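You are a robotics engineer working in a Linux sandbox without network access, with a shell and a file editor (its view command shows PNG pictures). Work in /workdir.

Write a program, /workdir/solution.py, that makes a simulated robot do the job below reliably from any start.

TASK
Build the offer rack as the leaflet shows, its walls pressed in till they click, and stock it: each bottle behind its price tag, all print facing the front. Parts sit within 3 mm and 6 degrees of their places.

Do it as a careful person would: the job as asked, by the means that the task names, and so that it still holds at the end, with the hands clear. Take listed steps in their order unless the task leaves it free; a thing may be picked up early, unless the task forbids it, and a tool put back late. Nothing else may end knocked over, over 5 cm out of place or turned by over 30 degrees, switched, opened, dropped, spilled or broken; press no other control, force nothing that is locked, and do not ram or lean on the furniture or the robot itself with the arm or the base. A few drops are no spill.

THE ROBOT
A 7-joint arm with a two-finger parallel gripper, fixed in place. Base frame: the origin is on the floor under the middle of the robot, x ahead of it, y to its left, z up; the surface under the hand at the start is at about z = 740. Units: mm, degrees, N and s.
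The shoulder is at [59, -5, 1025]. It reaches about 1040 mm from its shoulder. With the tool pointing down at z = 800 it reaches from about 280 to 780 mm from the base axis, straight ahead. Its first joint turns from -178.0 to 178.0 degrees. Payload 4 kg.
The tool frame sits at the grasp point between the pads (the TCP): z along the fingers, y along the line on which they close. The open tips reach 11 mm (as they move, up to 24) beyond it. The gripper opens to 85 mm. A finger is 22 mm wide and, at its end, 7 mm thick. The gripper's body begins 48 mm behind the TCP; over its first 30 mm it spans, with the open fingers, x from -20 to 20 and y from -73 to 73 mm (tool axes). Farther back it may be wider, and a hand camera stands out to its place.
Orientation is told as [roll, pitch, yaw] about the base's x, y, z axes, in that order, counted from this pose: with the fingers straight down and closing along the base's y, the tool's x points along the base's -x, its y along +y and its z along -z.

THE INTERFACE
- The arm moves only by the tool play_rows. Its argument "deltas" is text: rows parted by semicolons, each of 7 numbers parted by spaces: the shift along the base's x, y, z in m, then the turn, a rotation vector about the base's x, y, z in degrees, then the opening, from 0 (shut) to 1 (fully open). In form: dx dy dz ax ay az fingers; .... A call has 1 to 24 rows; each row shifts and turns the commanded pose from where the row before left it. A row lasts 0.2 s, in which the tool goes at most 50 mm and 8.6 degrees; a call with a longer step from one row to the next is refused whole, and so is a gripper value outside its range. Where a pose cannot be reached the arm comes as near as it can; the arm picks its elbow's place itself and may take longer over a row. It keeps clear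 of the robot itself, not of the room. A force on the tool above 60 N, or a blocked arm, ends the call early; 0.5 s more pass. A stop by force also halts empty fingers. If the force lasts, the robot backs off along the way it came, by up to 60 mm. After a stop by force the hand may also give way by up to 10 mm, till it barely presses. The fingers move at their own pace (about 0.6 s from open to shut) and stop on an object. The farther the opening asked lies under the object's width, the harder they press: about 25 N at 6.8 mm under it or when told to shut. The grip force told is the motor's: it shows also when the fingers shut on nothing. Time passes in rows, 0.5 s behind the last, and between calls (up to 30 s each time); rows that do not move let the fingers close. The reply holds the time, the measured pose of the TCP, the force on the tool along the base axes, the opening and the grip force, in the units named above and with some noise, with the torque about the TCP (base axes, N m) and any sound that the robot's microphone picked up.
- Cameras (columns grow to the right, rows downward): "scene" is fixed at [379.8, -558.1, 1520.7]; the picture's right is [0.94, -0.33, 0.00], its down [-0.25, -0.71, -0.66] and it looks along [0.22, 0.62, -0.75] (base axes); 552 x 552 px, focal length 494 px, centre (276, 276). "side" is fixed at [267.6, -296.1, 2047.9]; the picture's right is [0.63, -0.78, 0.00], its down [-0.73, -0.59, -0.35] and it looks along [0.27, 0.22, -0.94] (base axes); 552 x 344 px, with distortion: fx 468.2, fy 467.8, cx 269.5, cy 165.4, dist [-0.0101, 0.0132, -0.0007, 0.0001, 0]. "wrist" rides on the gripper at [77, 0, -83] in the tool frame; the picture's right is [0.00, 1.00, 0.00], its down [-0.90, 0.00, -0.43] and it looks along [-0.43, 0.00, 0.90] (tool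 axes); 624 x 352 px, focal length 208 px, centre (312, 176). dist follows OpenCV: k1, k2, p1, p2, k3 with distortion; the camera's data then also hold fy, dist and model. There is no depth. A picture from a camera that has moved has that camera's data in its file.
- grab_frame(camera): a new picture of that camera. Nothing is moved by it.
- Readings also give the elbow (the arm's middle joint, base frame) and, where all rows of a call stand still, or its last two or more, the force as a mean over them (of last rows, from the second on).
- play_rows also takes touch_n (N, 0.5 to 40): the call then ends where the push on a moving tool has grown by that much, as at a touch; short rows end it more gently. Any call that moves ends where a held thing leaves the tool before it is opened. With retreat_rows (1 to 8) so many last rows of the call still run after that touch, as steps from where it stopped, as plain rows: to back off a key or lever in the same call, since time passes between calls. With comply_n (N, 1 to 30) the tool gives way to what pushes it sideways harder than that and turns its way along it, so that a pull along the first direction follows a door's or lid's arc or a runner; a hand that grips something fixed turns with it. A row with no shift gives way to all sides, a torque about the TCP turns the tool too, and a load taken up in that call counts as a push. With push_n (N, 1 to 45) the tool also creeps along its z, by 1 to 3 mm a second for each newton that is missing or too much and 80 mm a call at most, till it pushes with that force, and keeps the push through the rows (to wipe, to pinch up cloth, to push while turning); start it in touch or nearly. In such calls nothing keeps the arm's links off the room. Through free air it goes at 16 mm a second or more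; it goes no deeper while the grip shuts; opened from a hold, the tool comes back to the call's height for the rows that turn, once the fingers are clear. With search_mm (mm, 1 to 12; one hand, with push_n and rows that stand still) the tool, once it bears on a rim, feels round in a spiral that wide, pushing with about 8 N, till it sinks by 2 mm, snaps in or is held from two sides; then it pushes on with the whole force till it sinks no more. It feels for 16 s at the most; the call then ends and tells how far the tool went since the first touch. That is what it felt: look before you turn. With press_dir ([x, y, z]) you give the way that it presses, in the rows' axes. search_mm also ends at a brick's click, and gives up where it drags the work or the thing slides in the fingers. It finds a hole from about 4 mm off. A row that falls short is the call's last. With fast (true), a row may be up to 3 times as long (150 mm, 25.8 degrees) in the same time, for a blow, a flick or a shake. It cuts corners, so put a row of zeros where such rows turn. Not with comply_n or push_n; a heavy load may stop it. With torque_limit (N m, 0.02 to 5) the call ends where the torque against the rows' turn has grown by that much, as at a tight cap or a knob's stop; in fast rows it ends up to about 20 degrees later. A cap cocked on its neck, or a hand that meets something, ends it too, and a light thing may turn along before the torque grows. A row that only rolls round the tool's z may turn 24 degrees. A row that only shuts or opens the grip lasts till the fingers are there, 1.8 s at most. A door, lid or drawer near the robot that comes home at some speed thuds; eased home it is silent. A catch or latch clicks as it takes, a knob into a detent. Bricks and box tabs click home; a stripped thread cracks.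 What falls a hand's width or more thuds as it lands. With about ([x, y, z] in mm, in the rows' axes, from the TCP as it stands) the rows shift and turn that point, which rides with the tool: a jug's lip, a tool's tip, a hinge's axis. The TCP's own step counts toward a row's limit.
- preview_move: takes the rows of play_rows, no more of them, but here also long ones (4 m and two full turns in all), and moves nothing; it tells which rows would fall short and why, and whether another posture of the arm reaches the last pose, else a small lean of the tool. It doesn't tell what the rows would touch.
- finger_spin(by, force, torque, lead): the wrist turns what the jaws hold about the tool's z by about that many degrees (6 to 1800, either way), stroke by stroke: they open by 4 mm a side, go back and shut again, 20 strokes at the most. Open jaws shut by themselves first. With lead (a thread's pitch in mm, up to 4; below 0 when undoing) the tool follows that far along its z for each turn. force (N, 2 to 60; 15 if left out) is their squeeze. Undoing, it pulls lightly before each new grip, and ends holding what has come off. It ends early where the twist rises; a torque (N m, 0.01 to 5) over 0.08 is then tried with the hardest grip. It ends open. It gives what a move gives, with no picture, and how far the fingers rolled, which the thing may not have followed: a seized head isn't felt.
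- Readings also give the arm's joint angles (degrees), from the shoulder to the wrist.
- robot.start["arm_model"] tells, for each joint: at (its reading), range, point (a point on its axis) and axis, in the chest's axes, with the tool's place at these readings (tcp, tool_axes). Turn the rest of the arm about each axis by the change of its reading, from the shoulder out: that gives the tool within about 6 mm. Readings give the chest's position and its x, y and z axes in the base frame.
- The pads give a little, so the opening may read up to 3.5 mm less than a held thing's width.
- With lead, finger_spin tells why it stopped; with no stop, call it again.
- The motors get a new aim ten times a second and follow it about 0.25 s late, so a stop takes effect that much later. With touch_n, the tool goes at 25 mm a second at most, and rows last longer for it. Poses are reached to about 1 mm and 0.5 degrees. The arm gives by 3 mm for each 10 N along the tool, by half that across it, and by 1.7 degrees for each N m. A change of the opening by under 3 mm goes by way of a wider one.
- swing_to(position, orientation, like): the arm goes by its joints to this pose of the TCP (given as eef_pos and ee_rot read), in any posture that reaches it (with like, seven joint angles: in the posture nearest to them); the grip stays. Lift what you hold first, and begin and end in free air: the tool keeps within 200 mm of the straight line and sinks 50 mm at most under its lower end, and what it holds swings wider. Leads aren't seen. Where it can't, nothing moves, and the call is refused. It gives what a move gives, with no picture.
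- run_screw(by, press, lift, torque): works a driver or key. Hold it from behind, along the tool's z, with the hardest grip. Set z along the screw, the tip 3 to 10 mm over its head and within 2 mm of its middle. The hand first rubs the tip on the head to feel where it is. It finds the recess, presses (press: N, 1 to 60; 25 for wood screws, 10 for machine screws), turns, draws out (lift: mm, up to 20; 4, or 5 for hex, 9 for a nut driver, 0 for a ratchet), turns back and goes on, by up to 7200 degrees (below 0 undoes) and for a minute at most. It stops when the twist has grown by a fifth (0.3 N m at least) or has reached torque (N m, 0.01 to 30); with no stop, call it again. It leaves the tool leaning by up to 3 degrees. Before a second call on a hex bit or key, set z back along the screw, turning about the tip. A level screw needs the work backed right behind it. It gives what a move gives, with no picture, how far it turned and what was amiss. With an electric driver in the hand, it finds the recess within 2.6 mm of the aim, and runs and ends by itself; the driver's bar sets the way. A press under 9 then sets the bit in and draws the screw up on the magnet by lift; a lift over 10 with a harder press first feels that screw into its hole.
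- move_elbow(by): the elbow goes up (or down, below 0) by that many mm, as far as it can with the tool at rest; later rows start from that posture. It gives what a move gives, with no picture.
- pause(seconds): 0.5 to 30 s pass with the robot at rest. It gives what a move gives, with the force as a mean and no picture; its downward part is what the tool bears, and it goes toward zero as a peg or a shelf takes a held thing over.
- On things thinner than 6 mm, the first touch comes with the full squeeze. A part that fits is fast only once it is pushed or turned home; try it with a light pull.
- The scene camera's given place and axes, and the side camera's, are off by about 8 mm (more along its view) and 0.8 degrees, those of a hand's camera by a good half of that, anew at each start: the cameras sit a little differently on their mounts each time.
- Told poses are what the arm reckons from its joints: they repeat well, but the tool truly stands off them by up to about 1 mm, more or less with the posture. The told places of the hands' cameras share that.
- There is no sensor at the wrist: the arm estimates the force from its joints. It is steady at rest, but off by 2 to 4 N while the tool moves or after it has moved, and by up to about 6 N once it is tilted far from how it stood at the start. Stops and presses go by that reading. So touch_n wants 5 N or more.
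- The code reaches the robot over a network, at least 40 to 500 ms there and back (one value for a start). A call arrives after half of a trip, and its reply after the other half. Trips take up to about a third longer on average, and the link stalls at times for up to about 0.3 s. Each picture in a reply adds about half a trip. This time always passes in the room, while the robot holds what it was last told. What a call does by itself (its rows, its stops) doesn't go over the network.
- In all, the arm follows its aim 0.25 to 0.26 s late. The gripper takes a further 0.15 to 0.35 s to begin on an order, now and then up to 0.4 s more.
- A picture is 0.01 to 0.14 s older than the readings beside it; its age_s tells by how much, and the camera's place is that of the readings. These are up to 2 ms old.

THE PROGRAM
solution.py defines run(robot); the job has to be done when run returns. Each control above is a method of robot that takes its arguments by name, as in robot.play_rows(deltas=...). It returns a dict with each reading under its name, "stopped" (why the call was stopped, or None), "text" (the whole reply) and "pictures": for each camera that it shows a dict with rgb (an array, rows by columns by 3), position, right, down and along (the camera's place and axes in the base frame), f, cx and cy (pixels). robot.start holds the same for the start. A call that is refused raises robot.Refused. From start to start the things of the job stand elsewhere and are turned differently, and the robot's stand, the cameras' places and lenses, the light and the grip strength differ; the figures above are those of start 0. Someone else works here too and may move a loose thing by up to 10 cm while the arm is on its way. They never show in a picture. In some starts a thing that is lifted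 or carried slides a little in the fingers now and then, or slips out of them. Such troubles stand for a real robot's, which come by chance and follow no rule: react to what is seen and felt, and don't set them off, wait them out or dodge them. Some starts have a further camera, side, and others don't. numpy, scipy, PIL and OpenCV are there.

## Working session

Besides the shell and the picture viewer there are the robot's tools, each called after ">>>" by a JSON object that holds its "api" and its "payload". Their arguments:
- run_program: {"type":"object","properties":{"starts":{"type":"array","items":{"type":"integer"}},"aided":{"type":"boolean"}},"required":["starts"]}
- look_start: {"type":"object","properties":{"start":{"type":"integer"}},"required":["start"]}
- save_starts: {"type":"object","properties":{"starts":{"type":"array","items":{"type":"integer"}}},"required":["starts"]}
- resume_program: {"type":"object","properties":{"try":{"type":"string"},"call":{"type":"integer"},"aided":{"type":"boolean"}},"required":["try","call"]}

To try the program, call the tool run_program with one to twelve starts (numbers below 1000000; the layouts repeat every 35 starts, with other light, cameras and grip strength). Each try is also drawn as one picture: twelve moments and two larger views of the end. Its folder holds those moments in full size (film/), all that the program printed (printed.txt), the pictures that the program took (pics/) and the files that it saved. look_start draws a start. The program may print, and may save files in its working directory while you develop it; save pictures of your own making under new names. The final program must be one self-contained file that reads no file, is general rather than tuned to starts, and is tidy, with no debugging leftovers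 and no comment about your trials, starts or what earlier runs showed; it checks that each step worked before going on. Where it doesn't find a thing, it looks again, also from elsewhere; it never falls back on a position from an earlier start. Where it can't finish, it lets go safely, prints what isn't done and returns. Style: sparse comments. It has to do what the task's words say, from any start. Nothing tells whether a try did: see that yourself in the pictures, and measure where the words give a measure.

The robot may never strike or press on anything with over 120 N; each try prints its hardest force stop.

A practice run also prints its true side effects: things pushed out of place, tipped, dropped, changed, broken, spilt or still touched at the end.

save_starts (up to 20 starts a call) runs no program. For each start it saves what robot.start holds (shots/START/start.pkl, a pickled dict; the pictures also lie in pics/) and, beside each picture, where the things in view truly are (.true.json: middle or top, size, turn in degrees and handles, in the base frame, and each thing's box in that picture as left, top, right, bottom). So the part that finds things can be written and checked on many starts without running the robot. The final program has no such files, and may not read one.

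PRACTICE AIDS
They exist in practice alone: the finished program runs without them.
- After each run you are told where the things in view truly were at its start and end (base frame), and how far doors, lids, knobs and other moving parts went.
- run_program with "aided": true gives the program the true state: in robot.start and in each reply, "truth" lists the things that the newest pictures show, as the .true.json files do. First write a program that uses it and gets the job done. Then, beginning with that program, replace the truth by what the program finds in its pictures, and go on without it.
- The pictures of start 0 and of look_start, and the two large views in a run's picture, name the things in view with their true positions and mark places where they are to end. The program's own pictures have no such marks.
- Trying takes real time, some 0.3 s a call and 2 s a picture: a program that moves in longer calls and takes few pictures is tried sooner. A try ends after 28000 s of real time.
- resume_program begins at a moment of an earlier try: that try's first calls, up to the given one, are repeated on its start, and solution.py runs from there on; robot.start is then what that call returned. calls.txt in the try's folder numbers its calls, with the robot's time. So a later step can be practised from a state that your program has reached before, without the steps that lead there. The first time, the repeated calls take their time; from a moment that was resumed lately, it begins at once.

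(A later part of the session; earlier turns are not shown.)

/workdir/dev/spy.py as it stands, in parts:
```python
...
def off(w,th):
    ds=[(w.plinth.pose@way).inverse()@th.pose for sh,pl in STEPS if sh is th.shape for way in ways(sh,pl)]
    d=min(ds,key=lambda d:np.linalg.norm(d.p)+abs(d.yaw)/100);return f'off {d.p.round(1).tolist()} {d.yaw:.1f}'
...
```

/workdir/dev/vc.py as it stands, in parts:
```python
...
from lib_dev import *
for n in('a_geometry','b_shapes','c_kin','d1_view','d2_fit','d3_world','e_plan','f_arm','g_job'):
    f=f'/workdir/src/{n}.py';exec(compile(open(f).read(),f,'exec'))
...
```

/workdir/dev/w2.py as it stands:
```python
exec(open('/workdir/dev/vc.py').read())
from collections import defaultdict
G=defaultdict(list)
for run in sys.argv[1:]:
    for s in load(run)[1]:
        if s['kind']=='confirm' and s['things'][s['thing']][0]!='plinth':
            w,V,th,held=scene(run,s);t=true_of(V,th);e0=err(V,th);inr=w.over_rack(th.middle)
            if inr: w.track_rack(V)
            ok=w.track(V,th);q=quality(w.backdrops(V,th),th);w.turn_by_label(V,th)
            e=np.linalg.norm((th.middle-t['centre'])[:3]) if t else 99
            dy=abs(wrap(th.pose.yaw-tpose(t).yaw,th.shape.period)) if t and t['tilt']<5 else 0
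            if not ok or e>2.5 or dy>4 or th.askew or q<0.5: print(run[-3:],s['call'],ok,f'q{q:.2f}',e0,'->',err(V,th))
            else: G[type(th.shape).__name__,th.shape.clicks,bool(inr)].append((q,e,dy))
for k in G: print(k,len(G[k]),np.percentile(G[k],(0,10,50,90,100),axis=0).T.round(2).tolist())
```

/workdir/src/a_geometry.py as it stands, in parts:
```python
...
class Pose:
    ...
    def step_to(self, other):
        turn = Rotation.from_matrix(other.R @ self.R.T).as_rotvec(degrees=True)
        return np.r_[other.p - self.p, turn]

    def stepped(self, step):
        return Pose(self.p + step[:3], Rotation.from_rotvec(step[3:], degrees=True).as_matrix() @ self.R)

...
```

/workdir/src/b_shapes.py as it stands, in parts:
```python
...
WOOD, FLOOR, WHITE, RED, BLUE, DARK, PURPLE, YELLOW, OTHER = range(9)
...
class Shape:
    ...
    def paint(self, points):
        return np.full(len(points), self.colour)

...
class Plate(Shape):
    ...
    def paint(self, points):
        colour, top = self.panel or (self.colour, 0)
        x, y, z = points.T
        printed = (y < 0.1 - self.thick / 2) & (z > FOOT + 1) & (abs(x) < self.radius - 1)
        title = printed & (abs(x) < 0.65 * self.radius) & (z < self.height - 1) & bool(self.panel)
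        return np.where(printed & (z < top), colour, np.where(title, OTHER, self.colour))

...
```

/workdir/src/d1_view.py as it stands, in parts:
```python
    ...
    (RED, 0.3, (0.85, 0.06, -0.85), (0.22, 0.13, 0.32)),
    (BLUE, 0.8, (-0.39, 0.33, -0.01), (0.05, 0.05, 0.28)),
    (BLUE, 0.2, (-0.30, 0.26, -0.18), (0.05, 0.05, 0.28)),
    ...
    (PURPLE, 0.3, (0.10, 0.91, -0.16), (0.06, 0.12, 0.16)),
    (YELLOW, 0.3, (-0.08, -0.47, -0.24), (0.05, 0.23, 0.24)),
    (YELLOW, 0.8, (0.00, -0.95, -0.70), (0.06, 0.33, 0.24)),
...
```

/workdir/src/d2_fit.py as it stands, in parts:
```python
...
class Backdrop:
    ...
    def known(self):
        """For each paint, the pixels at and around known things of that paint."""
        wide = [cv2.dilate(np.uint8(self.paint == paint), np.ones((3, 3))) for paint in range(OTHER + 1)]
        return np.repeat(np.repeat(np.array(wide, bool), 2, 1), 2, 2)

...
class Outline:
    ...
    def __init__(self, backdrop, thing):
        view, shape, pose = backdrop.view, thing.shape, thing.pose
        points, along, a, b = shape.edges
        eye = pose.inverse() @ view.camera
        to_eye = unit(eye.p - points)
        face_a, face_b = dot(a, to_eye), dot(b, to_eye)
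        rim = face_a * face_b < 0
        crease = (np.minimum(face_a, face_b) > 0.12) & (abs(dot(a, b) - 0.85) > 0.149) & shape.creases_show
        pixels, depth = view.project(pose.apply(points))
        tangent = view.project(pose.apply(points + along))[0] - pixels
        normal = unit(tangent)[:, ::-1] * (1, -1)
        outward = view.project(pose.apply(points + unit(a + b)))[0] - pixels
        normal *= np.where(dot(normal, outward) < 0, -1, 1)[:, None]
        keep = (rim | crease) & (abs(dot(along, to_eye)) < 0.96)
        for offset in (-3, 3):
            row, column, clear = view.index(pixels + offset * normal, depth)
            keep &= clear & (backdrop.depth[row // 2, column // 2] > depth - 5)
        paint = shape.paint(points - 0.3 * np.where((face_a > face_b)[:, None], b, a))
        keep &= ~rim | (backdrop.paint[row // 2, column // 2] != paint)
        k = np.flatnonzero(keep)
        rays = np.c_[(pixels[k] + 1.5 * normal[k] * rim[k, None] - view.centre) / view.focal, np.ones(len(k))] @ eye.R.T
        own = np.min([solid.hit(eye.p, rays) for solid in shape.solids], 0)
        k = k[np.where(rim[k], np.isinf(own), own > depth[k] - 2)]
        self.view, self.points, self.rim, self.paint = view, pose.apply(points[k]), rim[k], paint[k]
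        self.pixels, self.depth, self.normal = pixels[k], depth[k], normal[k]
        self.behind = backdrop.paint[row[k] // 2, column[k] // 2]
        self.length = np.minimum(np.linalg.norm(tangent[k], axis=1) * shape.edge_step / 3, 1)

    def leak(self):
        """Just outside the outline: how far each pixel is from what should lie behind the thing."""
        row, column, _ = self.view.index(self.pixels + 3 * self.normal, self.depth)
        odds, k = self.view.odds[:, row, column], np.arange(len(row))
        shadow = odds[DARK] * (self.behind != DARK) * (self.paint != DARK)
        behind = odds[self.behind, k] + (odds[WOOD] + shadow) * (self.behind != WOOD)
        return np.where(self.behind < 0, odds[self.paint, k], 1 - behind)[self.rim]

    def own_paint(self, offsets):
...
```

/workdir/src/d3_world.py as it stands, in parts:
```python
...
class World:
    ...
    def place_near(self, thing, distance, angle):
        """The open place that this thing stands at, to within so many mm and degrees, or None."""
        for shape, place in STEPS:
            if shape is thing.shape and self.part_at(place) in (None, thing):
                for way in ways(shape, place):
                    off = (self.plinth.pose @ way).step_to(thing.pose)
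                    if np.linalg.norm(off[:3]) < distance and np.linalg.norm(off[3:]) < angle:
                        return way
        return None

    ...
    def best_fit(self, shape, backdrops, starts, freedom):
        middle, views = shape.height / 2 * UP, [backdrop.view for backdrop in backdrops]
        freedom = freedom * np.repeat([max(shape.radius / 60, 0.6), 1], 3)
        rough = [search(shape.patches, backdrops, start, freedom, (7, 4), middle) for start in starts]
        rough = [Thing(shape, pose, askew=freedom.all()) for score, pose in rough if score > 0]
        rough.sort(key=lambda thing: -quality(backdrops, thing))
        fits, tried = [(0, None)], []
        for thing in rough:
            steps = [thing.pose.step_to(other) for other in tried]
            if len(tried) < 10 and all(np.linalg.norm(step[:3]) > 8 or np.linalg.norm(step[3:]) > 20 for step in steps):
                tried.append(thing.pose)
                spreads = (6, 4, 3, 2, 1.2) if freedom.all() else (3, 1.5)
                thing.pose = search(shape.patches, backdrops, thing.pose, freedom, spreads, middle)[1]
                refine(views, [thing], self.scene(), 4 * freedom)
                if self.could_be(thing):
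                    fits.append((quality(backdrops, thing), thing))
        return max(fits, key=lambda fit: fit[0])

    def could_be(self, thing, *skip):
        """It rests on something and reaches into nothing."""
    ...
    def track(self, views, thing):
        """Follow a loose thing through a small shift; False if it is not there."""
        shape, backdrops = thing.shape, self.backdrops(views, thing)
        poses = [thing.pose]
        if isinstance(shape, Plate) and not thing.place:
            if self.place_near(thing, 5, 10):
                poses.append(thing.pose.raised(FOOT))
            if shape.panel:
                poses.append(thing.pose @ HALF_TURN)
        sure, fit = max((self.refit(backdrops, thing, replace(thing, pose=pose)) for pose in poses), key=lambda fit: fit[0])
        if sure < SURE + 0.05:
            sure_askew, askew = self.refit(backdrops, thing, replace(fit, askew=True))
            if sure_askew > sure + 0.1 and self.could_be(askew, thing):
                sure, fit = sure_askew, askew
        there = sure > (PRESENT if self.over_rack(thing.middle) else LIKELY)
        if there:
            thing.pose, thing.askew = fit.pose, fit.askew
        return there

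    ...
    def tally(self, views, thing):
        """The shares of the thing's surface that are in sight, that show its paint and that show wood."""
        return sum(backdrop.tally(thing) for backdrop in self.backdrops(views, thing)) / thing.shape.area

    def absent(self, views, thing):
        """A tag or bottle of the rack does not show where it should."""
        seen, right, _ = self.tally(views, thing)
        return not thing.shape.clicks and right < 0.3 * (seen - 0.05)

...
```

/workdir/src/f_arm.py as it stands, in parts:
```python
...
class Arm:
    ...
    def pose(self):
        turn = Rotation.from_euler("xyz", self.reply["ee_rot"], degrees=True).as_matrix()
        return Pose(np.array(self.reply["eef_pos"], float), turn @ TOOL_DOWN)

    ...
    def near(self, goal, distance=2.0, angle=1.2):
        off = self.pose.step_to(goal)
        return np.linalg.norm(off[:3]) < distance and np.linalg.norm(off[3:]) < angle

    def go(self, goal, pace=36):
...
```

```bash
cd /workdir; python3 - <<'EOF'
def sub(f,a,b):
    p=f'/workdir/src/{f}.py';s=open(p).read();assert s.count(a)==1,(f,a,s.count(a));open(p,'w').write(s.replace(a,b))
sub('d1_view','''    (BLUE, 0.8,''','''    (RED, 0.2, (0.06, 0.235, -1.00), (0.07, 0.035, 0.28)),
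    (BLUE, 0.8,''')
sub('d1_view','''    (YELLOW, 0.3,''','''    (PURPLE, 0.1, (-0.14, 0.54, -0.90), (0.05, 0.08, 0.25)),
    (YELLOW, 0.3,''')
sub('d2_fit','''        self.behind = backdrop.paint[row[k] // 2, column[k] // 2]
''','''        self.backdrop, self.behind = backdrop, backdrop.paint[row[k] // 2, column[k] // 2]
''')
sub('d2_fit','''        shadow = odds[DARK] * (self.behind != DARK) * (self.paint != DARK)
        behind = odds[self.behind, k] + (odds[WOOD] + shadow) * (self.behind != WOOD)
        return np.where(self.behind < 0, odds[self.paint, k], 1 - behind)[self.rim]
''','''        expected = self.backdrop.known[:, row, column]
        expected[WOOD] = True
        expected[DARK] |= (self.behind > WOOD) & (self.paint != DARK)
        return np.where(self.behind < 0, odds[self.paint, k], 1 - (odds * expected).sum(0))[self.rim]
''')
EOF
cat dev/v9.py; export OMP_NUM_THREADS=1; python3 dev/w2.py 013_start10{1,2,3,4} > /tmp/o1 & python3 dev/w2.py 013_start10{5,6} > /tmp/o2; wait; cat /tmp/o1 /tmp/o2 | sed -E 's/ e\[[^>]*->//' | cut -c1-190
```

```text
from vb import *
ims=[]
for run in RUNS[int(sys.argv[1])::2]:
    R=rec(run);w=World();Q=[];w.note=lambda s,q,t:Q.append(f"{s.name[:3]}{q:.2f}");t0=time.time()
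    Vs=[wview(w,R[k]) for k in (1,0,2,3,4,5)];miss=w.find_all(Vs)
    print(run,f'{time.time()-t0:.1f}s',[s.name for s in miss],HERE.step_to(w.mount)-CAL[run],' '.join(Q),compare(w,alltruth(R[:6])),len(w.clutter),flush=True)
    ims+=[overlay(Vs[k],w.things,w.clutter) for k in (0,4)]
montage(ims[:12],f'/tmp/a{sys.argv[1]}.png',3,.9)
101 231 True q0.64 lutein pr lutein pr e[0.3, 0.8, 0.9] yaw 0.4 tilt 1/0 askew
101 408 True q0.46 iron bott iron bott e[1.1, 1.4, -0.5] yaw -2.9 tilt 0/0
103 295 False q0.27 iron pric iron pric e[465.7, -792.9, -12.0] yaw 123.8 tilt 0/0
103 328 False q0.25 iron pric iron pric e[466.2, -791.6, -12.0] yaw 121.5 tilt 0/0
103 349 False q0.06 iron pric iron pric e[469.1, -796.1, -12.0] yaw 105.4 tilt 0/0
103 369 False q0.06 iron pric iron pric e[466.3, -790.0, -12.0] yaw 121.5 tilt 0/0
103 389 False q0.15 iron pric iron pric e[468.8, -791.5, -12.0] yaw 102.3 tilt 0/0
103 407 False q0.15 iron pric iron pric e[468.6, -791.1, -12.0] yaw 104.9 tilt 0/0
('Plate', True, False) 49 [[0.65, 0.69, 0.82, 0.86, 0.88], [0.27, 0.48, 1.02, 1.36, 1.78], [0.0, 0.0, 0.29, 0.67, 0.74]]
('Plate', False, False) 10 [[0.66, 0.67, 0.75, 0.78, 0.78], [0.62, 0.67, 0.99, 1.61, 1.65], [0.05, 0.08, 0.33, 0.68, 0.91]]
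('Plate', False, True) 6 [[0.61, 0.61, 0.64, 0.69, 0.71], [0.54, 0.6, 0.72, 1.0, 1.22], [0.01, 0.02, 0.43, 1.12, 1.4]]
('Bottle', False, False) 16 [[0.52, 0.55, 0.7, 0.72, 0.74], [0.5, 0.54, 0.89, 1.44, 1.47], [0.05, 0.11, 0.86, 1.36, 1.93]]
('Bottle', False, True) 7 [[0.52, 0.54, 0.57, 0.65, 0.65], [0.73, 0.83, 1.08, 1.81, 1.93], [0.06, 0.08, 0.42, 0.97, 1.56]]
105 723 True q0.62 iron pric iron pric e[114.4, -81.1, -12.0] yaw 179.2 tilt 0/0
105 746 True q0.45 iron pric iron pric e[111.2, -84.8, 2.3] yaw -177.5 tilt 21/0 askew
105 763 True q0.49 iron pric iron pric e[57.4, -10.5, 80.9] yaw 135.1 tilt 100/0
105 795 True q0.47 iron pric iron pric e[447.7, -233.2, 25.8] yaw 27.4 tilt 159/0 askew
('Plate', True, False) 24 [[0.66, 0.69, 0.81, 0.85, 0.86], [0.16, 0.31, 0.65, 1.06, 1.24], [0.01, 0.04, 0.4, 0.7, 0.8]]
('Plate', False, False) 23 [[0.58, 0.63, 0.73, 0.77, 0.89], [0.04, 0.21, 0.69, 1.27, 1.39], [0.0, 0.0, 0.24, 1.06, 2.55]]
('Plate', False, True) 5 [[0.57, 0.59, 0.64, 0.65, 0.66], [0.15, 0.18, 0.52, 0.76, 0.89], [0.02, 0.14, 0.4, 1.3, 1.31]]
('Bottle', False, False) 22 [[0.54, 0.66, 0.71, 0.75, 0.77], [0.53, 0.56, 0.78, 1.18, 1.61], [0.0, 0.0, 0.56, 1.09, 1.35]]
('Bottle', False, True) 4 [[0.56, 0.58, 0.61, 0.62, 0.62], [0.78, 0.88, 1.16, 1.22, 1.24], [0.53, 0.61, 0.86, 0.99, 1.02]]
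```

```bash
cd /workdir; python3 - <<'EOF'
def sub(f,a,b):
    p=f'/workdir/src/{f}.py';s=open(p).read();assert s.count(a)==1,(f,a,s.count(a));open(p,'w').write(s.replace(a,b))
sub('d3_world','if sure_askew > sure + 0.1 and self.could_be(askew, thing):','if sure_askew > sure + 0.1 and not askew.pose.near(fit.pose, 4, 5) and self.could_be(askew, thing):')
sub('a_geometry','''    def stepped(self, step):''','''    def near(self, other, distance, angle):
        step = self.step_to(other)
        return np.linalg.norm(step[:3]) < distance and np.linalg.norm(step[3:]) < angle

    def stepped(self, step):''')
sub('d3_world','''                    off = (self.plinth.pose @ way).step_to(thing.pose)
                    if np.linalg.norm(off[:3]) < distance and np.linalg.norm(off[3:]) < angle:
''','''                    if thing.pose.near(self.plinth.pose @ way, distance, angle):
''')
sub('d3_world','''            steps = [thing.pose.step_to(other) for other in tried]
            if len(tried) < 10 and all(np.linalg.norm(step[:3]) > 8 or np.linalg.norm(step[3:]) > 20 for step in steps):
''','''            if len(tried) < 10 and not any(thing.pose.near(other, 8, 20) for other in tried):
''')
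sub('f_arm','''        off = self.pose.step_to(goal)
        return np.linalg.norm(off[:3]) < distance and np.linalg.norm(off[3:]) < angle
''','''        return self.pose.near(goal, distance, angle)
''')
sub('d3_world','''        """A tag or bottle of the rack does not show where it should."""
        seen, right, _ = self.tally(views, thing)
        return not thing.shape.clicks and right''','''        """A bottle of the rack does not show where it should."""
        seen, right, _ = self.tally(views, thing)
        return isinstance(thing.shape, Bottle) and right''')
EOF
grep -nE '^# (MISHAP in adv|examined|took)|left the tool|thud' runs/013_start105/log.txt | sed -n '/^5[0-9][0-9]/,$p' | cut -c1-215 | head -32;  grep -nE '^# (MISHAP in adv|examined|took)|left the tool|thud' runs/013_start106/log.txt | sed -n '/^3[0-9][0-9]/,$p' | cut -c1-215 | grep -v plinth | head -24
```

```text
515:# examined 2 iron bottle at [490, 63, 804] e[-1.1, -0.1, -0.5] yaw -0.8 tilt 0/0
526:# took iron bottle cost 0.0 gap 60 foot False tipped False
538:# examined 2 iron bottle at [489, 65, 804] e[-1.0, 0.0, -0.5] yaw -1.3 tilt 0/0
547:# examined 2 lutein bottle at [623, -190, 782] e[0.2, -0.1, 0.5] yaw -0.2 tilt 0/0
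557:# took lutein bottle cost 0.2 gap 60 foot False tipped False
566:# MISHAP in advance the plinth is not where it was
601:# examined 2 lutein bottle at [545, -96, 782] e[0.3, -0.4, 0.5] yaw 0.6 tilt 0/0
614:# took lutein bottle cost 0.4 gap 60 foot False tipped False
622:# MISHAP in advance the plinth is not where it was
656:# examined 2 lutein bottle at [548, -111, 782] e[-0.0, -0.5, 0.5] yaw 1.0 tilt 0/0
668:# took lutein bottle cost 0.0 gap 60 foot False tipped False
671:506 t1050.2 swing<travel<travel<carry_to<advance  [478.6, -116.1, 951.6] [0.0, -30.0, -146.7] F[0.5, 1.9, 1.2] g0.0/29.3 q[-18, 42, -28, 75, 31, 96, 20] thud the held thing left the tool
672:# MISHAP in advance the lutein bottle slipped out of the fingers
700:# examined 2 lutein bottle at [606, -265, 782] e[-1.0, -0.4, 0.5] yaw -0.8 tilt 0/0
712:# took lutein bottle cost 0.7 gap 60 foot False tipped False
719:# MISHAP in advance the plinth is not where it was
754:# examined 2 lutein bottle at [545, -97, 782] e[-0.0, 0.1, 0.5] yaw 0.9 tilt 0/0
767:# took lutein bottle cost 0.3 gap 60 foot False tipped False
775:# MISHAP in advance the plinth is not where it was
809:# examined 2 lutein bottle at [548, -110, 782] e[-0.3, -0.4, 0.5] yaw -0.0 tilt 0/0
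821:# took lutein bottle cost 0.0 gap 60 foot False tipped False
822:625 t1322.1 withdraw<advance<complete  [553.9, -113.7, 871.2] [-0.2, -30.0, 150.1] F[-0.4, 2.6, 1.5] g0.0/28.8 q[-16, 59, 2, 51, -8, 100, -12]  stopped in row 4: the held thing left the tool
823:# MISHAP in advance the lutein bottle slipped out of the fingers
852:# examined 2 lutein bottle at [427, -130, 764] e[0.6, -0.2, -0.5] yaw 179.7 tilt 90/90
853:# MISHAP in advance the lutein bottle cannot be reached
878:# examined 2 lutein bottle at [794, -232, 764] e[-0.2, -0.8, -0.5] yaw -179.4 tilt 90/90
879:# MISHAP in advance the lutein bottle cannot be reached
904:# examined 2 lutein bottle at [794, -232, 764] e[-0.1, -0.6, -0.5] yaw -179.8 tilt 90/90
905:# MISHAP in advance the lutein bottle cannot be reached
930:# examined 2 lutein bottle at [794, -231, 764] e[-0.1, -0.5, -0.5] yaw -179.2 tilt 90/90
931:# MISHAP in advance the lutein bottle cannot be reached
960:# examined 2 iron price tag at [553, -1, 758] e[112.2, -75.7, -12.0] yaw 180.0 tilt 0/0
304:# examined 2 iron price tag at [596, 264, 770] e[-0.5, 0.3, 0.0] yaw 0.0 tilt 0/0
314:# examined 2 lutein price tag at [371, 208, 758] e[-0.6, 0.5, 0.0] yaw 1.2 tilt 0/0
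326:# took lutein price tag cost 0.1 gap 22 foot False tipped False
337:254 t547.5 withdraw<recover<complete  [547.3, 161.7, 830.4] [-0.1, -7.9, 160.1] F[0.0, 0.0, 2.4] g0.0/28.1 q[16, 44, 1, 82, -6, 60, -32]  stopped in row 2: the held thing left the tool
369:# examined 2 lutein price tag at [524, 136, 744] e[-0.7, 0.2, -1.1] yaw -0.4 tilt 100/100
376:# examined 2 iron bottle at [503, 219, 782] e[-1.4, -0.5, 0.5] yaw 0.6 tilt 0/0
387:# took lutein price tag cost 0.0 gap 24 foot True tipped False
402:# examined 2 lutein price tag at [511, 231, 843] e[-0.6, 0.8, 0.0] yaw 0.7 tilt 0/0
412:# took lutein price tag cost 0.0 gap 22 foot False tipped False
458:# examined 2 lutein price tag at [536, 154, 758] e[0.0, 0.1, 0.0] yaw -1.0 tilt 0/0
470:# took lutein price tag cost 0.0 gap 22 foot False tipped False
517:# examined 2 lutein price tag at [548, 118, 758] e[-0.4, 0.2, 0.0] yaw 0.8 tilt 0/0
527:# took lutein price tag cost 0.0 gap 22 foot False tipped False
574:# examined 2 lutein price tag at [536, 154, 758] e[-0.2, 0.4, 0.0] yaw -1.0 tilt 0/0
586:# took lutein price tag cost 0.2 gap 22 foot False tipped False
633:# examined 2 lutein price tag at [548, 118, 758] e[-0.0, -0.7, 0.0] yaw 0.3 tilt 0/0
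643:# took lutein price tag cost 0.0 gap 22 foot False tipped False
652:488 t1007.5 swing<travel<travel<stand<put_away  [547.6, 162.0, 936.1] [-0.1, -7.9, 160.3] F[0.7, 0.4, 0.7] g0.0/26.7 q[16, 37, 1, 74, -5, 75, -33] thud 
653:489 t1008.4 withdraw<recover<complete  [547.1, 161.9, 939.3] [-0.1, -7.9, 160.3] F[0.3, -0.2, 0.5] g0.0/27.6 q[16, 37, 1, 74, -5, 75, -33]  stopped in row 2: the held thing left the tool
684:# examined 2 lutein price tag at [559, 186, 744] e[0.5, 0.6, -1.1] yaw -0.4 tilt 100/100
685:# MISHAP in advance the lutein price tag cannot be reached
716:# examined 2 lutein price tag at [558, 186, 744] e[0.4, 0.6, -1.1] yaw -0.4 tilt 100/100
717:# MISHAP in advance the lutein price tag cannot be reached
748:# examined 2 lutein price tag at [558, 185, 744] e[0.3, 0.5, -1.1] yaw -0.4 tilt 100/100
```

```bash
cd /workdir; ls; wc -l src/*.py dev/*.py; cat build.sh; ls runs | tail -20
```

```text
build.sh
build_exp.sh
build_true.sh
dev
lib_dev.py
pics
runs
shots
solution.py
src
src_old
src_old2
start0
   137 src/a_geometry.py
   256 src/b_shapes.py
   100 src/c_kin.py
   135 src/d1_view.py
   239 src/d2_fit.py
   339 src/d3_world.py
   380 src/e_plan.py
   157 src/f_arm.py
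   305 src/g_job.py
    30 dev/exp_base.py
    87 dev/exp_rake.py
    97 dev/exp_right.py
    66 dev/fake.py
    17 dev/grip.py
    40 dev/leaf.py
    48 dev/measure.py
    26 dev/measure2.py
     4 dev/p1.py
    10 dev/p2.py
    20 dev/replay.py
    16 dev/slips.py
    86 dev/spy.py
    29 dev/study.py
    76 dev/true_world.py
    47 dev/v0.py
    37 dev/v1.py
    25 dev/v10.py
    25 dev/v11.py
    29 dev/v12.py
     8 dev/v12s.py
    13 dev/v13.py
     8 dev/v2.py
    26 dev/v3.py
    13 dev/v4.py
    29 dev/v5.py
     7 dev/v6.py
    23 dev/v7.py
    22 dev/v8.py
     8 dev/v9.py
    40 dev/vb.py
    44 dev/vc.py
    20 dev/w1.py
    14 dev/w2.py
  3138 total
#!/bin/bash
# usage: build.sh [dev]
cd /workdir
cat src/{a_geometry,b_shapes,c_kin,d1_view,d2_fit,d3_world,e_plan,f_arm,g_job}.py > solution.py
[ "$1" = dev ] && cat dev/spy.py >> solution.py
python3 -c "compile(open('solution.py').read(),'solution.py','exec')" && wc -l solution.py
011_start13
011_start2
011_start23
011_start31
011_start4
011_start5
011_start6
011_start9
012_start16
012_start23
012_start31
012_start33
012_start4
012_start6
013_start101
013_start102
013_start103
013_start104
013_start105
013_start106
```

```bash
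cd /workdir; cat src/a_geometry.py src/b_shapes.py src/c_kin.py
```

```text
"""Build and stock the offer rack, guided by the wrist camera. Units: mm, degrees, N."""
from collections import Counter
from dataclasses import dataclass, replace
from functools import cached_property, lru_cache
from heapq import heappop, heappush
from itertools import count, islice, product

import cv2
import numpy as np
from scipy.ndimage import gaussian_filter1d, map_coordinates
from scipy.optimize import least_squares
from scipy.spatial import ConvexHull, cKDTree
from scipy.spatial.transform import Rotation

TABLE = 740.0
UP = np.array([0.0, 0.0, 1.0])
TOOL_DOWN = np.diag([-1.0, 1.0, -1.0])


def wrap(angle, period=360):
    return (angle + period / 2) % period - period / 2


def rot(axis, angle):
    c, s = np.cos(np.radians(angle)), np.sin(np.radians(angle))
    i, j = (axis + 1) % 3, (axis + 2) % 3
    m = np.zeros(np.shape(angle) + (3, 3))
    m[..., axis, axis] = 1
    m[..., i, i] = m[..., j, j] = c
    m[..., j, i], m[..., i, j] = s, -s
    return m


def unit(v):
    return v / (np.linalg.norm(v, axis=-1, keepdims=True) + 1e-9)


def bearing(v):
    return float(np.degrees(np.arctan2(v[1], v[0])))


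@dataclass(frozen=True, eq=False)
class Pose:
    p: np.ndarray
    R: np.ndarray

    def __matmul__(self, other):
        return Pose(self.p + self.R @ other.p, self.R @ other.R)

    def inverse(self):
        return Pose(-self.R.T @ self.p, self.R.T)

    def apply(self, points):
        return points @ self.R.T + self.p

    def local(self, points):
        return (points - self.p) @ self.R

    def shifted(self, by):
        return Pose(self.p + by, self.R)

    def raised(self, by):
        return self.shifted(by * UP)

    def step_to(self, other):
        turn = Rotation.from_matrix(other.R @ self.R.T).as_rotvec(degrees=True)
        return np.r_[other.p - self.p, turn]

    def near(self, other, distance, angle):
        step = self.step_to(other)
        return np.linalg.norm(step[:3]) < distance and np.linalg.norm(step[3:]) < angle

    def stepped(self, step):
        return Pose(self.p + step[:3], Rotation.from_rotvec(step[3:], degrees=True).as_matrix() @ self.R)

    @property
    def yaw(self):
        return bearing(self.R[:, 0])

    @property
    def lean(self):
        return float(np.degrees(np.arccos(min(1.0, abs(self.R[2, 2])))))


def flat(x, y, yaw, z=TABLE):
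    return Pose(np.array([x, y, z], float), rot(2, yaw))



HERE = flat(0, 0, 0, 0)


def dot(a, b):
    return (a * b).sum(-1)


def sheet(corner, u, v, step):
    """Points that cover the parallelogram spanned by u and v."""
    a, b = (np.linspace(0, 1, int(np.linalg.norm(w) / step) + 2) for w in (u, v))
    return (np.add(corner, a[:, None, None] * u) + b[:, None] * v).reshape(-1, 3)


def ring(radius, z, sides=32):
    return radius * rot(2, np.arange(sides) * 360 / sides)[:, :, 0] + z * UP


class Solid:
    """The convex hull of some corners."""

    def __init__(self, corners):
        self.hull = ConvexHull(np.array(list(corners), float))
        self.corners = self.hull.points
        self.planes = np.unique(self.hull.equations.round(4) + 0.0, axis=0).astype(np.float32)

    def hit(self, eye, rays):
        """How far along each ray the solid begins (inf: it is missed)."""
        slope = self.planes[:, :3] @ rays.T.astype(np.float32) + np.float32(1e-9)
        reach = -(self.planes @ np.r_[eye, 1]).astype(np.float32)[:, None] / slope
        enter, leave = np.where(slope < 0, reach, -np.inf).max(0), np.where(slope > 0, reach, np.inf).min(0)
        return np.where((enter < leave) & (enter > 0), enter, np.inf)

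    def distance(self, points):
        """About how far outside the points lie; negative within."""
        return (points @ self.planes[:, :3].T + self.planes[:, 3]).max(-1)

    def creases(self):
        """The ends of each edge and the normals of its two faces."""
        hull = self.hull
        for k, others in enumerate(hull.neighbors):
            for j, other in enumerate(others):
                normals = hull.equations[[k, other], :3]
                if other > k and normals[0] @ normals[1] < 0.9999:
                    yield *self.corners[np.delete(hull.simplices[k], j)], *normals


def box(low, high):
    return Solid(product(*zip(low, high)))


# ---------------------------------------------------------------- the parts
# A part's frame stands under its middle, with x along its length and the print facing -y.

WOOD, FLOOR, WHITE, RED, BLUE, DARK, PURPLE, YELLOW, OTHER = range(9)
FOOT = 10.0
PLINTH_TOP = 22.0
BESIDE_CAP = 36.0


class Shape:
    period, edge_step, creases_show, clicks = 360, 4.0, False, False

    def paint(self, points):
        return np.full(len(points), self.colour)

    def rests(self):
        """The ways in which it can stand or lie on a level surface."""
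        return HERE,

    def lines(self):
        for solid in self.solids:
            yield from solid.creases()

    def distance(self, points):
        return np.min([solid.distance(points) for solid in self.solids], 0)

    @cached_property
    def corners(self):
        return np.vstack([solid.corners for solid in self.solids])

    @cached_property
    def patches(self):
        """Points spread over the surface, in no order, with their outward areas and their paint."""
        facets = np.vstack([solid.corners[solid.hull.simplices] for solid in self.solids])
        normals = np.vstack([solid.hull.equations[:, :3] for solid in self.solids])
        areas = np.linalg.norm(np.cross(facets[:, 1] - facets[:, 0], facets[:, 2] - facets[:, 0]), axis=1) / 2
        k = np.arange(1, 521)
        facet = np.searchsorted(np.cumsum(areas), k * 0.819173 % 1 * areas.sum())
        a, b = np.sqrt(k * 0.671044 % 1), k * 0.549700 % 1
        points = np.einsum("ij,jik->jk", np.array([1 - a, a * b, a * (1 - b)]), facets[facet])
        plain = (self.distance(points + 0.3 * normals[facet]) > 0) & (self.paint(points) != OTHER)
        return points[plain], normals[facet[plain]] * areas.sum() / len(k), self.paint(points[plain])

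    @cached_property
    def area(self):
        return np.linalg.norm(self.patches[1], axis=1).sum()

    @cached_property
    def edges(self):
        """Points along the edges, each with the edge's direction and the normals on its two sides."""
        found = []
        for start, end, a, b in self.lines():
            steps = max(1, round(np.linalg.norm(end - start) / self.edge_step))
            found += [(start + (k + 0.5) / steps * (end - start), unit(end - start), a, b) for k in range(steps)]
        return np.array(found).transpose(1, 0, 2)


class Plate(Shape):
    """A wall or a price tag: a thin plate on a wider foot."""

    def __init__(self, name, colour, length, height, thick, foot, bite, chamfer=0, panel=None):
        self.name, self.colour, self.panel = name, colour, panel
        self.length, self.height, self.thick, self.foot = length, height, thick, foot
        self.bite, self.chamfer = bite, chamfer
        self.period = 360 if panel else 180
        self.clicks = length > 100
        self.radius = length / 2
        self.edge_step = min(length / 20, 4.0)
        self.width = thick
        self.open_gap, self.lift = 22, 62 if chamfer else 42
        self.release_gap = 14 if self.clicks else 8
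        outline = (self.radius, FOOT), (self.radius, height - chamfer), (self.radius - chamfer, height)
        self.solids = (Solid((sx * x, sy * thick / 2, z) for (x, z), sx, sy in product(outline, (-1, 1), (-1, 1))),
                       box((-foot[0] / 2, -foot[1] / 2, 0), (foot[0] / 2, foot[1] / 2, FOOT + 0.2)))
        face = sheet((-length / 2, 0, FOOT), (length, 0, 0), (0, 0, height - FOOT), 6)
        face = face[length / 2 - abs(face[:, 0]) + height - face[:, 2] >= chamfer - 1]
        top = sheet((-foot[0] / 2, -foot[1] / 2, FOOT), (foot[0], 0, 0), (0, foot[1], 0), 8)
        side = np.array([0, thick / 2, 0])
        self.skin = np.vstack([face + side, face - side, top, top * (1, 1, 0)])

    def paint(self, points):
        colour, top = self.panel or (self.colour, 0)
        x, y, z = points.T
        printed = (y < 0.1 - self.thick / 2) & (z > FOOT + 1) & (abs(x) < self.radius - 1)
        title = printed & (abs(x) < 0.65 * self.radius) & (z < self.height - 1) & bool(self.panel)
        return np.where(printed & (z < top), colour, np.where(title, OTHER, self.colour))

    def rests(self):
        tilt = 90 + np.degrees(np.arctan2((self.foot[1] - self.thick) / 2, self.height - FOOT))
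        lying = Pose(np.array([0, self.height / 2, self.foot[1] / 2 + 1]), rot(0, tilt))
        return (HERE, lying, lying @ HALF_TURN)[:3 if self.panel else 2]

    def holds(self):
        """Tool poses in the part's frame, each with a measure of how poor a hold it is."""
        offsets = (0, -12, 12, -25, 25, -38, 38) if self.clicks else (0, -10, 10)
        for flip, tilt, x in product((0, 180), range(-64, 65, 8), offsets):
            if abs(x) > self.foot[0] / 2 - 9:
                continue
            R = rot(1, tilt) @ rot(2, flip) @ TOOL_DOWN
            tip = np.array([x + 9 * R[0, 2], 0, self.height - self.bite + 11 * abs(R[2, 0])])
            tool = Pose(tip - tip_reach(self.thick) * R[:, 2], R)
            if hand_clearance(tool, self.open_gap, self.skin, first=3) > 6:
                yield tool, (tilt / 26) ** 2 + (x / 22) ** 2

    def foot_holds(self):
        """Holds across the height of the foot for a plate that lies, each with its cost and its x."""
        end = min(self.foot[0] / 2 + 2, BESIDE_CAP)
        for side, x, flip, skew in product((1, -1), (end, -end), (0, 180), (0, 20, -20) if self.length > 120 else (0,)):
            R = rot(2, skew) @ rot(0, -90 * side) @ rot(2, flip) @ TOOL_DOWN
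            tip = np.array([x, side * (self.thick / 2 + 11 * abs(R[0, 2])), FOOT / 2])
            yield Pose(tip - tip_reach(FOOT) * R[:, 2], R), abs(skew) / 8, x


class Bottle(Shape):
    height, radius, cap_foot = 85.0, 24.5, 67.0
    width, open_gap, release_gap, lift = 40, 60, 47, 94
    body = (23.5, 0), (24.5, 3), (24.5, 58), (23, 63), (19, 67)
    cap = (20, 67), (20, 85)
    solids = tuple(Solid(np.vstack([ring(r, z) for r, z in profile])) for profile in (body, cap))
    skin = np.vstack([ring(24.5, z, 24) for z in range(0, 61, 10)] + [ring(r, z, 24) for r, z in (*cap, (20, 76), (10, 85))])

    def __init__(self, name, colour, title):
        self.name, self.colour = name, colour
        # The label's light print: from and to which angle and height, and how light.
        self.blocks = ((-title, title, 40, 52, 0.9), (-46, 46, 28, 36, 0.6), (-32, 32, 19, 24, 0.5),
                       (-160, -75, 19, 51, 0.2), (71, 119, 19, 51, 0.2), (129, 176, 17, 41, 1.0))

    def rests(self):
        lying = Pose(np.array([0, self.height / 2, self.radius]), rot(0, 90))
        return HERE, lying

    def paint(self, points):
        bands = np.array([WHITE, YELLOW, self.colour, WHITE, YELLOW, self.colour])
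        return bands[np.searchsorted((5, 15, 55, 67.5, 74), points[:, 2])]

    def holds(self):
        for turn, tilt in product(range(0, 360, 15), (0, 12, -12, 20, -20, 30, -30, 40, -40)):
            R = rot(2, turn) @ rot(1, tilt) @ TOOL_DOWN
            tip = self.cap_foot + 7 * abs(np.sin(np.radians(tilt)))
            behind = tip_reach(self.width) - (78 - tip) / abs(R[2, 2])
            yield Pose(78 * UP - behind * R[:, 2], R), ((tilt + 6) / 26) ** 2


class Plinth(Shape):
    name, colour, edge_step, creases_show = "plinth", WHITE, 7.0, True
    size, height, radius = (152.0, 172.0), PLINTH_TOP, 115.0
    pockets = ((0, 63.5, 111.2, 23.2), (0, -48, 111.2, 13.2),
               (-59, 7.5, 13.2, 77.4), (0, 7.5, 13.2, 77.4), (59, 7.5, 13.2, 77.4),
               (-29.5, -69.2, 41.2, 13.2), (29.5, -69.2, 41.2, 13.2))
    solids = box((-76, -86, 0), (76, 86, PLINTH_TOP)),
    skin = sheet((-76, -86, PLINTH_TOP), (152, 0, 0), (0, 172, 0), 8)

    def lines(self):
        yield from super().lines()
        for x, y, width, depth in self.pockets:
            rim = np.array([(x + a * width / 2, y + b * depth / 2, PLINTH_TOP) for a, b in ((-1, -1), (1, -1), (1, 1), (-1, 1))])
            for start, end in zip(rim, np.roll(rim, 1, 0)):
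                yield start, end, UP, UP


class Rack(Shape):
    """The plinth together with what has been put on it."""
    name, colour, edge_step = "rack", WHITE, 7.0
    height, radius, skin = Plinth.height, Plinth.radius, Plinth.skin

    def __init__(self, parts):
        parts = Thing(PLINTH, HERE, HERE), *parts
        self.pieces = [(part.shape, part.place, solid) for part in parts for solid in part.shape.solids]
        self.solids = [Solid(place.apply(solid.corners)) for _, place, solid in self.pieces]

    def paint(self, points):
        nearest = np.argmin([solid.distance(points) for solid in self.solids], 0)
        return np.choose(nearest, [shape.paint(place.local(points)) for shape, place, _ in self.pieces])


class Leaflet(Shape):
    """The leaning board on its base sheet; its frame stands under the middle of its lower edge."""
    name, colour, edge_step = "leaflet", WHITE, 10.0
    height, radius = 265.0, 250.0
    solids = (Solid((x, y, z) for x in (-210, 210) for y, z in ((0, 2), (4, 0), (152, 265), (156, 263))),
              box((-210, 2, 0), (210, 190, 3)))
    skin = np.vstack([sheet((-210, 0, 0), (420, 0, 0), (0, 152, 265), 10),
                      sheet((-210, 190, 0), (420, 0, 0), (0, -38, 265), 20)])


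class Table(Shape):
    name, colour = "table", WOOD

    def __init__(self, outline):
        self.solids = Solid(np.vstack([outline - 0.5 * UP, outline - 20 * UP])),


PLINTH, LEAFLET = Plinth(), Leaflet()
HEADER = Plate("header board", RED, 128, 188, 3, (110, 22), bite=42, panel=(WHITE, 132))
FENCE = Plate("front fence", BLUE, 128, 44, 4, (110, 12), bite=28)
DIVIDER = Plate("divider", DARK, 105, 56, 4, (76.4, 12), bite=33, chamfer=16)
IRON_TAG = Plate("iron price tag", RED, 54, 36, 3, (40, 12), bite=21, panel=(YELLOW, 26.5))
LUTEIN_TAG = Plate("lutein price tag", PURPLE, 54, 36, 3, (40, 12), bite=21, panel=(YELLOW, 26.5))
IRON, LUTEIN = Bottle("iron bottle", RED, 26), Bottle("lutein bottle", PURPLE, 38)

# The leaflet's steps, each with its place in the plinth's frame.
SEAT = PLINTH_TOP - FOOT
STEPS = (
    (HEADER, flat(0, 63.5, 0, SEAT)),
    (FENCE, flat(0, -48, 0, SEAT)),
    (DIVIDER, flat(0, 7.5, 90, SEAT)),
    (DIVIDER, flat(-59, 7.5, 90, SEAT)),
    (DIVIDER, flat(59, 7.5, 90, SEAT)),
    (IRON_TAG, flat(-29.5, -69.2, 0, SEAT)),
    (LUTEIN_TAG, flat(29.5, -69.2, 0, SEAT)),
    (IRON, flat(-29.5, 34.5, 0, PLINTH_TOP)),
    (IRON, flat(-29.5, -19.5, 0, PLINTH_TOP)),
    (LUTEIN, flat(29.5, 34.5, 0, PLINTH_TOP)),
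    (LUTEIN, flat(29.5, -19.5, 0, PLINTH_TOP)),
)
HALF_TURN = flat(0, 0, 180, 0)

# The shifts and turns, along the base's axes, in which a pose may be unknown.
LEVEL, FREE = np.array([1, 1, 0, 0, 0, 1.0]), np.ones(6)


@dataclass(eq=False)
class Thing:
    shape: Shape
    pose: Pose
    place: Pose = None
    askew: bool = False

    @property
    def skin(self):
        return self.pose.apply(self.shape.skin)

    @property
    def upright(self):
        return not self.askew and self.pose.R[2, 2] > 0.99

    @property
    def freedom(self):
        round_about = isinstance(self.shape, Bottle) and self.upright
        return FREE if self.askew else LEVEL * (1, 1, 1, 1, 1, not round_about)

    @property
    def middle(self):
        return self.pose.apply(self.shape.height / 2 * UP)


def ways(shape, pose):
    """The poses that look the same as this one."""
    return [pose, pose @ HALF_TURN] if shape.period == 180 else [pose]


@lru_cache(maxsize=None)
def holds(shape):
    return sorted(shape.holds(), key=lambda hold: hold[1])

# ---------------------------------------------------------------- arm and hand model

SHOULDER = np.array([60.0, 0.0, 1024.7])
UPPER_ARM, FOREARM, HAND = 420.8, 314.4, 309.5
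CAMERA = Pose(np.array([77.0, 0, -83]), rot(1, -25.5) @ rot(2, 90))
JOINT_LIMITS = np.array([175, 126, 175, 145, 175, 117, 175.0])
JOINT_COMFORT = np.array([20, 20, 20, 8, 20, 14, 20.0])
SWIVELS = np.array([0, 12, -12, 25, -25, 38, -38, 52, -52, 66, -66.0])


def forward(q):
    """Tool pose and elbow place at the joint angles q."""
    upper = rot(2, q[0]) @ rot(1, q[1])
    fore = upper @ rot(2, -q[2]) @ rot(1, q[3])
    tool = fore @ rot(2, -q[4]) @ rot(1, q[5]) @ rot(2, 180 - q[6])
    elbow = SHOULDER + UPPER_ARM * upper[:, 2]
    return Pose(elbow + FOREARM * fore[:, 2] + HAND * tool[:, 2], tool), elbow


@lru_cache(maxsize=256)
def postures(pose):
    """Joint angles for each elbow swivel and wrist side, and how awkward they are (inf: out of range)."""
    reach = pose.p - HAND * pose.R[:, 2] - SHOULDER
    span = np.linalg.norm(reach)
    if not 200 < span < UPPER_ARM + FOREARM - 4:
        return np.zeros((2 * len(SWIVELS), 7)), np.full(2 * len(SWIVELS), np.inf)
    line = reach / span
    side = unit(np.cross(UP, line))
    along = (span ** 2 + UPPER_ARM ** 2 - FOREARM ** 2) / (2 * span)
    a = np.radians(SWIVELS)[:, None]
    elbow = along * line + np.sqrt(UPPER_ARM ** 2 - along ** 2) * (np.cos(a) * np.cross(line, side) + np.sin(a) * side)

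    def aim(v):
        return np.degrees([np.arctan2(v[:, 1], v[:, 0]), np.arccos(np.clip(unit(v)[:, 2], -1, 1))])

    q1, q2 = aim(elbow)
    frame = rot(2, q1) @ rot(1, q2)
    q3, q4 = aim(np.einsum("nij,ni->nj", frame, reach - elbow))
    frame = frame @ rot(2, q3) @ rot(1, q4)
    q5, q6 = aim(pose.R[:, 2] @ frame)
    frame = frame @ rot(2, q5) @ rot(1, q6)
    q7, _ = aim(pose.R[:, 0] @ frame)
    q = np.r_[np.c_[q1, q2, -q3, q4, -q5, q6, wrap(180 - q7)], np.c_[q1, q2, -q3, q4, wrap(180 - q5), -q6, wrap(-q7)]]
    room, bend = JOINT_LIMITS - abs(q), abs(q[:, 5])
    cost = (np.tile(SWIVELS, 2) / 45) ** 2 + 4 * (np.maximum(0, 1 - room / JOINT_COMFORT) ** 2).sum(1)
    cost += 4 * np.maximum(0, 1 - bend / 30) ** 2 + 4 * np.maximum(0, 1 - q[:, 3] / 35) ** 2
    cost += (q[:, 4] / 120) ** 4 + 1.5 * (q[:, 5] < 0)
    return q, np.where((room.min(1) > 3) & (bend > 8), cost, np.inf)


def posture(*poses):
    """One elbow place that serves all the poses: (awkwardness, joint angles for each)."""
    qs, costs = map(np.array, zip(*map(postures, poses)))
    cost = costs.max(0)
    cost[abs(np.diff(qs, axis=0)).max((0, 2), initial=0) > 60] = np.inf
    best = cost.argmin()
    return cost[best], qs[:, best]


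def tip_reach(gap):
    return 24 - 57.15 * (1 - np.sqrt(1 - ((gap / 2 - 5) / 57.15) ** 2))


def hand_boxes(gap):
    """Boxes (low corner, high corner) in the tool frame; y stands for both sides."""
    tip, g = tip_reach(gap), gap / 2
    return np.array([
        [(-11, g, tip - 38), (11, g + 13, tip)],
        [(-15, g, tip - 52), (15, g + 30, tip - 38)],
        [(-20, 6, -58), (20, min(g + 43, 74), tip - 50)],
        [(-20, 0, -95), (20, 74, -58)],
        [(-20, 0, -105), (20, 43, -48)],
        [(-38, 0, -270), (38, 38, -103)],
        [(-59, 0, -123), (-30, 20, -84)],
        [(35, 0, -128), (102, 17, -83)],
        [(30, 0, -170), (82, 47, -143)],
        [(-48, 0, -355), (48, 48, -262)],
    ])


def box_distance(boxes, points):
    outside = np.maximum(np.maximum(boxes[:, :1] - points, points - boxes[:, 1:]), 0)
    return np.sqrt((outside ** 2).sum(2).min(initial=1e6))


def hand_clearance(tool, gap, points, first=0):
    """Least distance from the hand to the points; far ones count as 60 mm."""
    p = tool.local(points)
    p[:, 1] = abs(p[:, 1])
    near = (p[:, 1] < 135) & (abs(p[:, 0] - 20) < 145) & (p[:, 2] < 85)
    return min(60.0, box_distance(hand_boxes(gap)[first:], p[near]))


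def hand_bottom(tool, gap, first=0):
    boxes, up = hand_boxes(gap)[first:], tool.R[2]
    lowest = np.minimum(boxes[:, 0] * up, boxes[:, 1] * up)
    lowest[:, 1] = -boxes[:, 1, 1] * abs(up[1])
    return tool.p[2] + lowest.sum(1).min()
```

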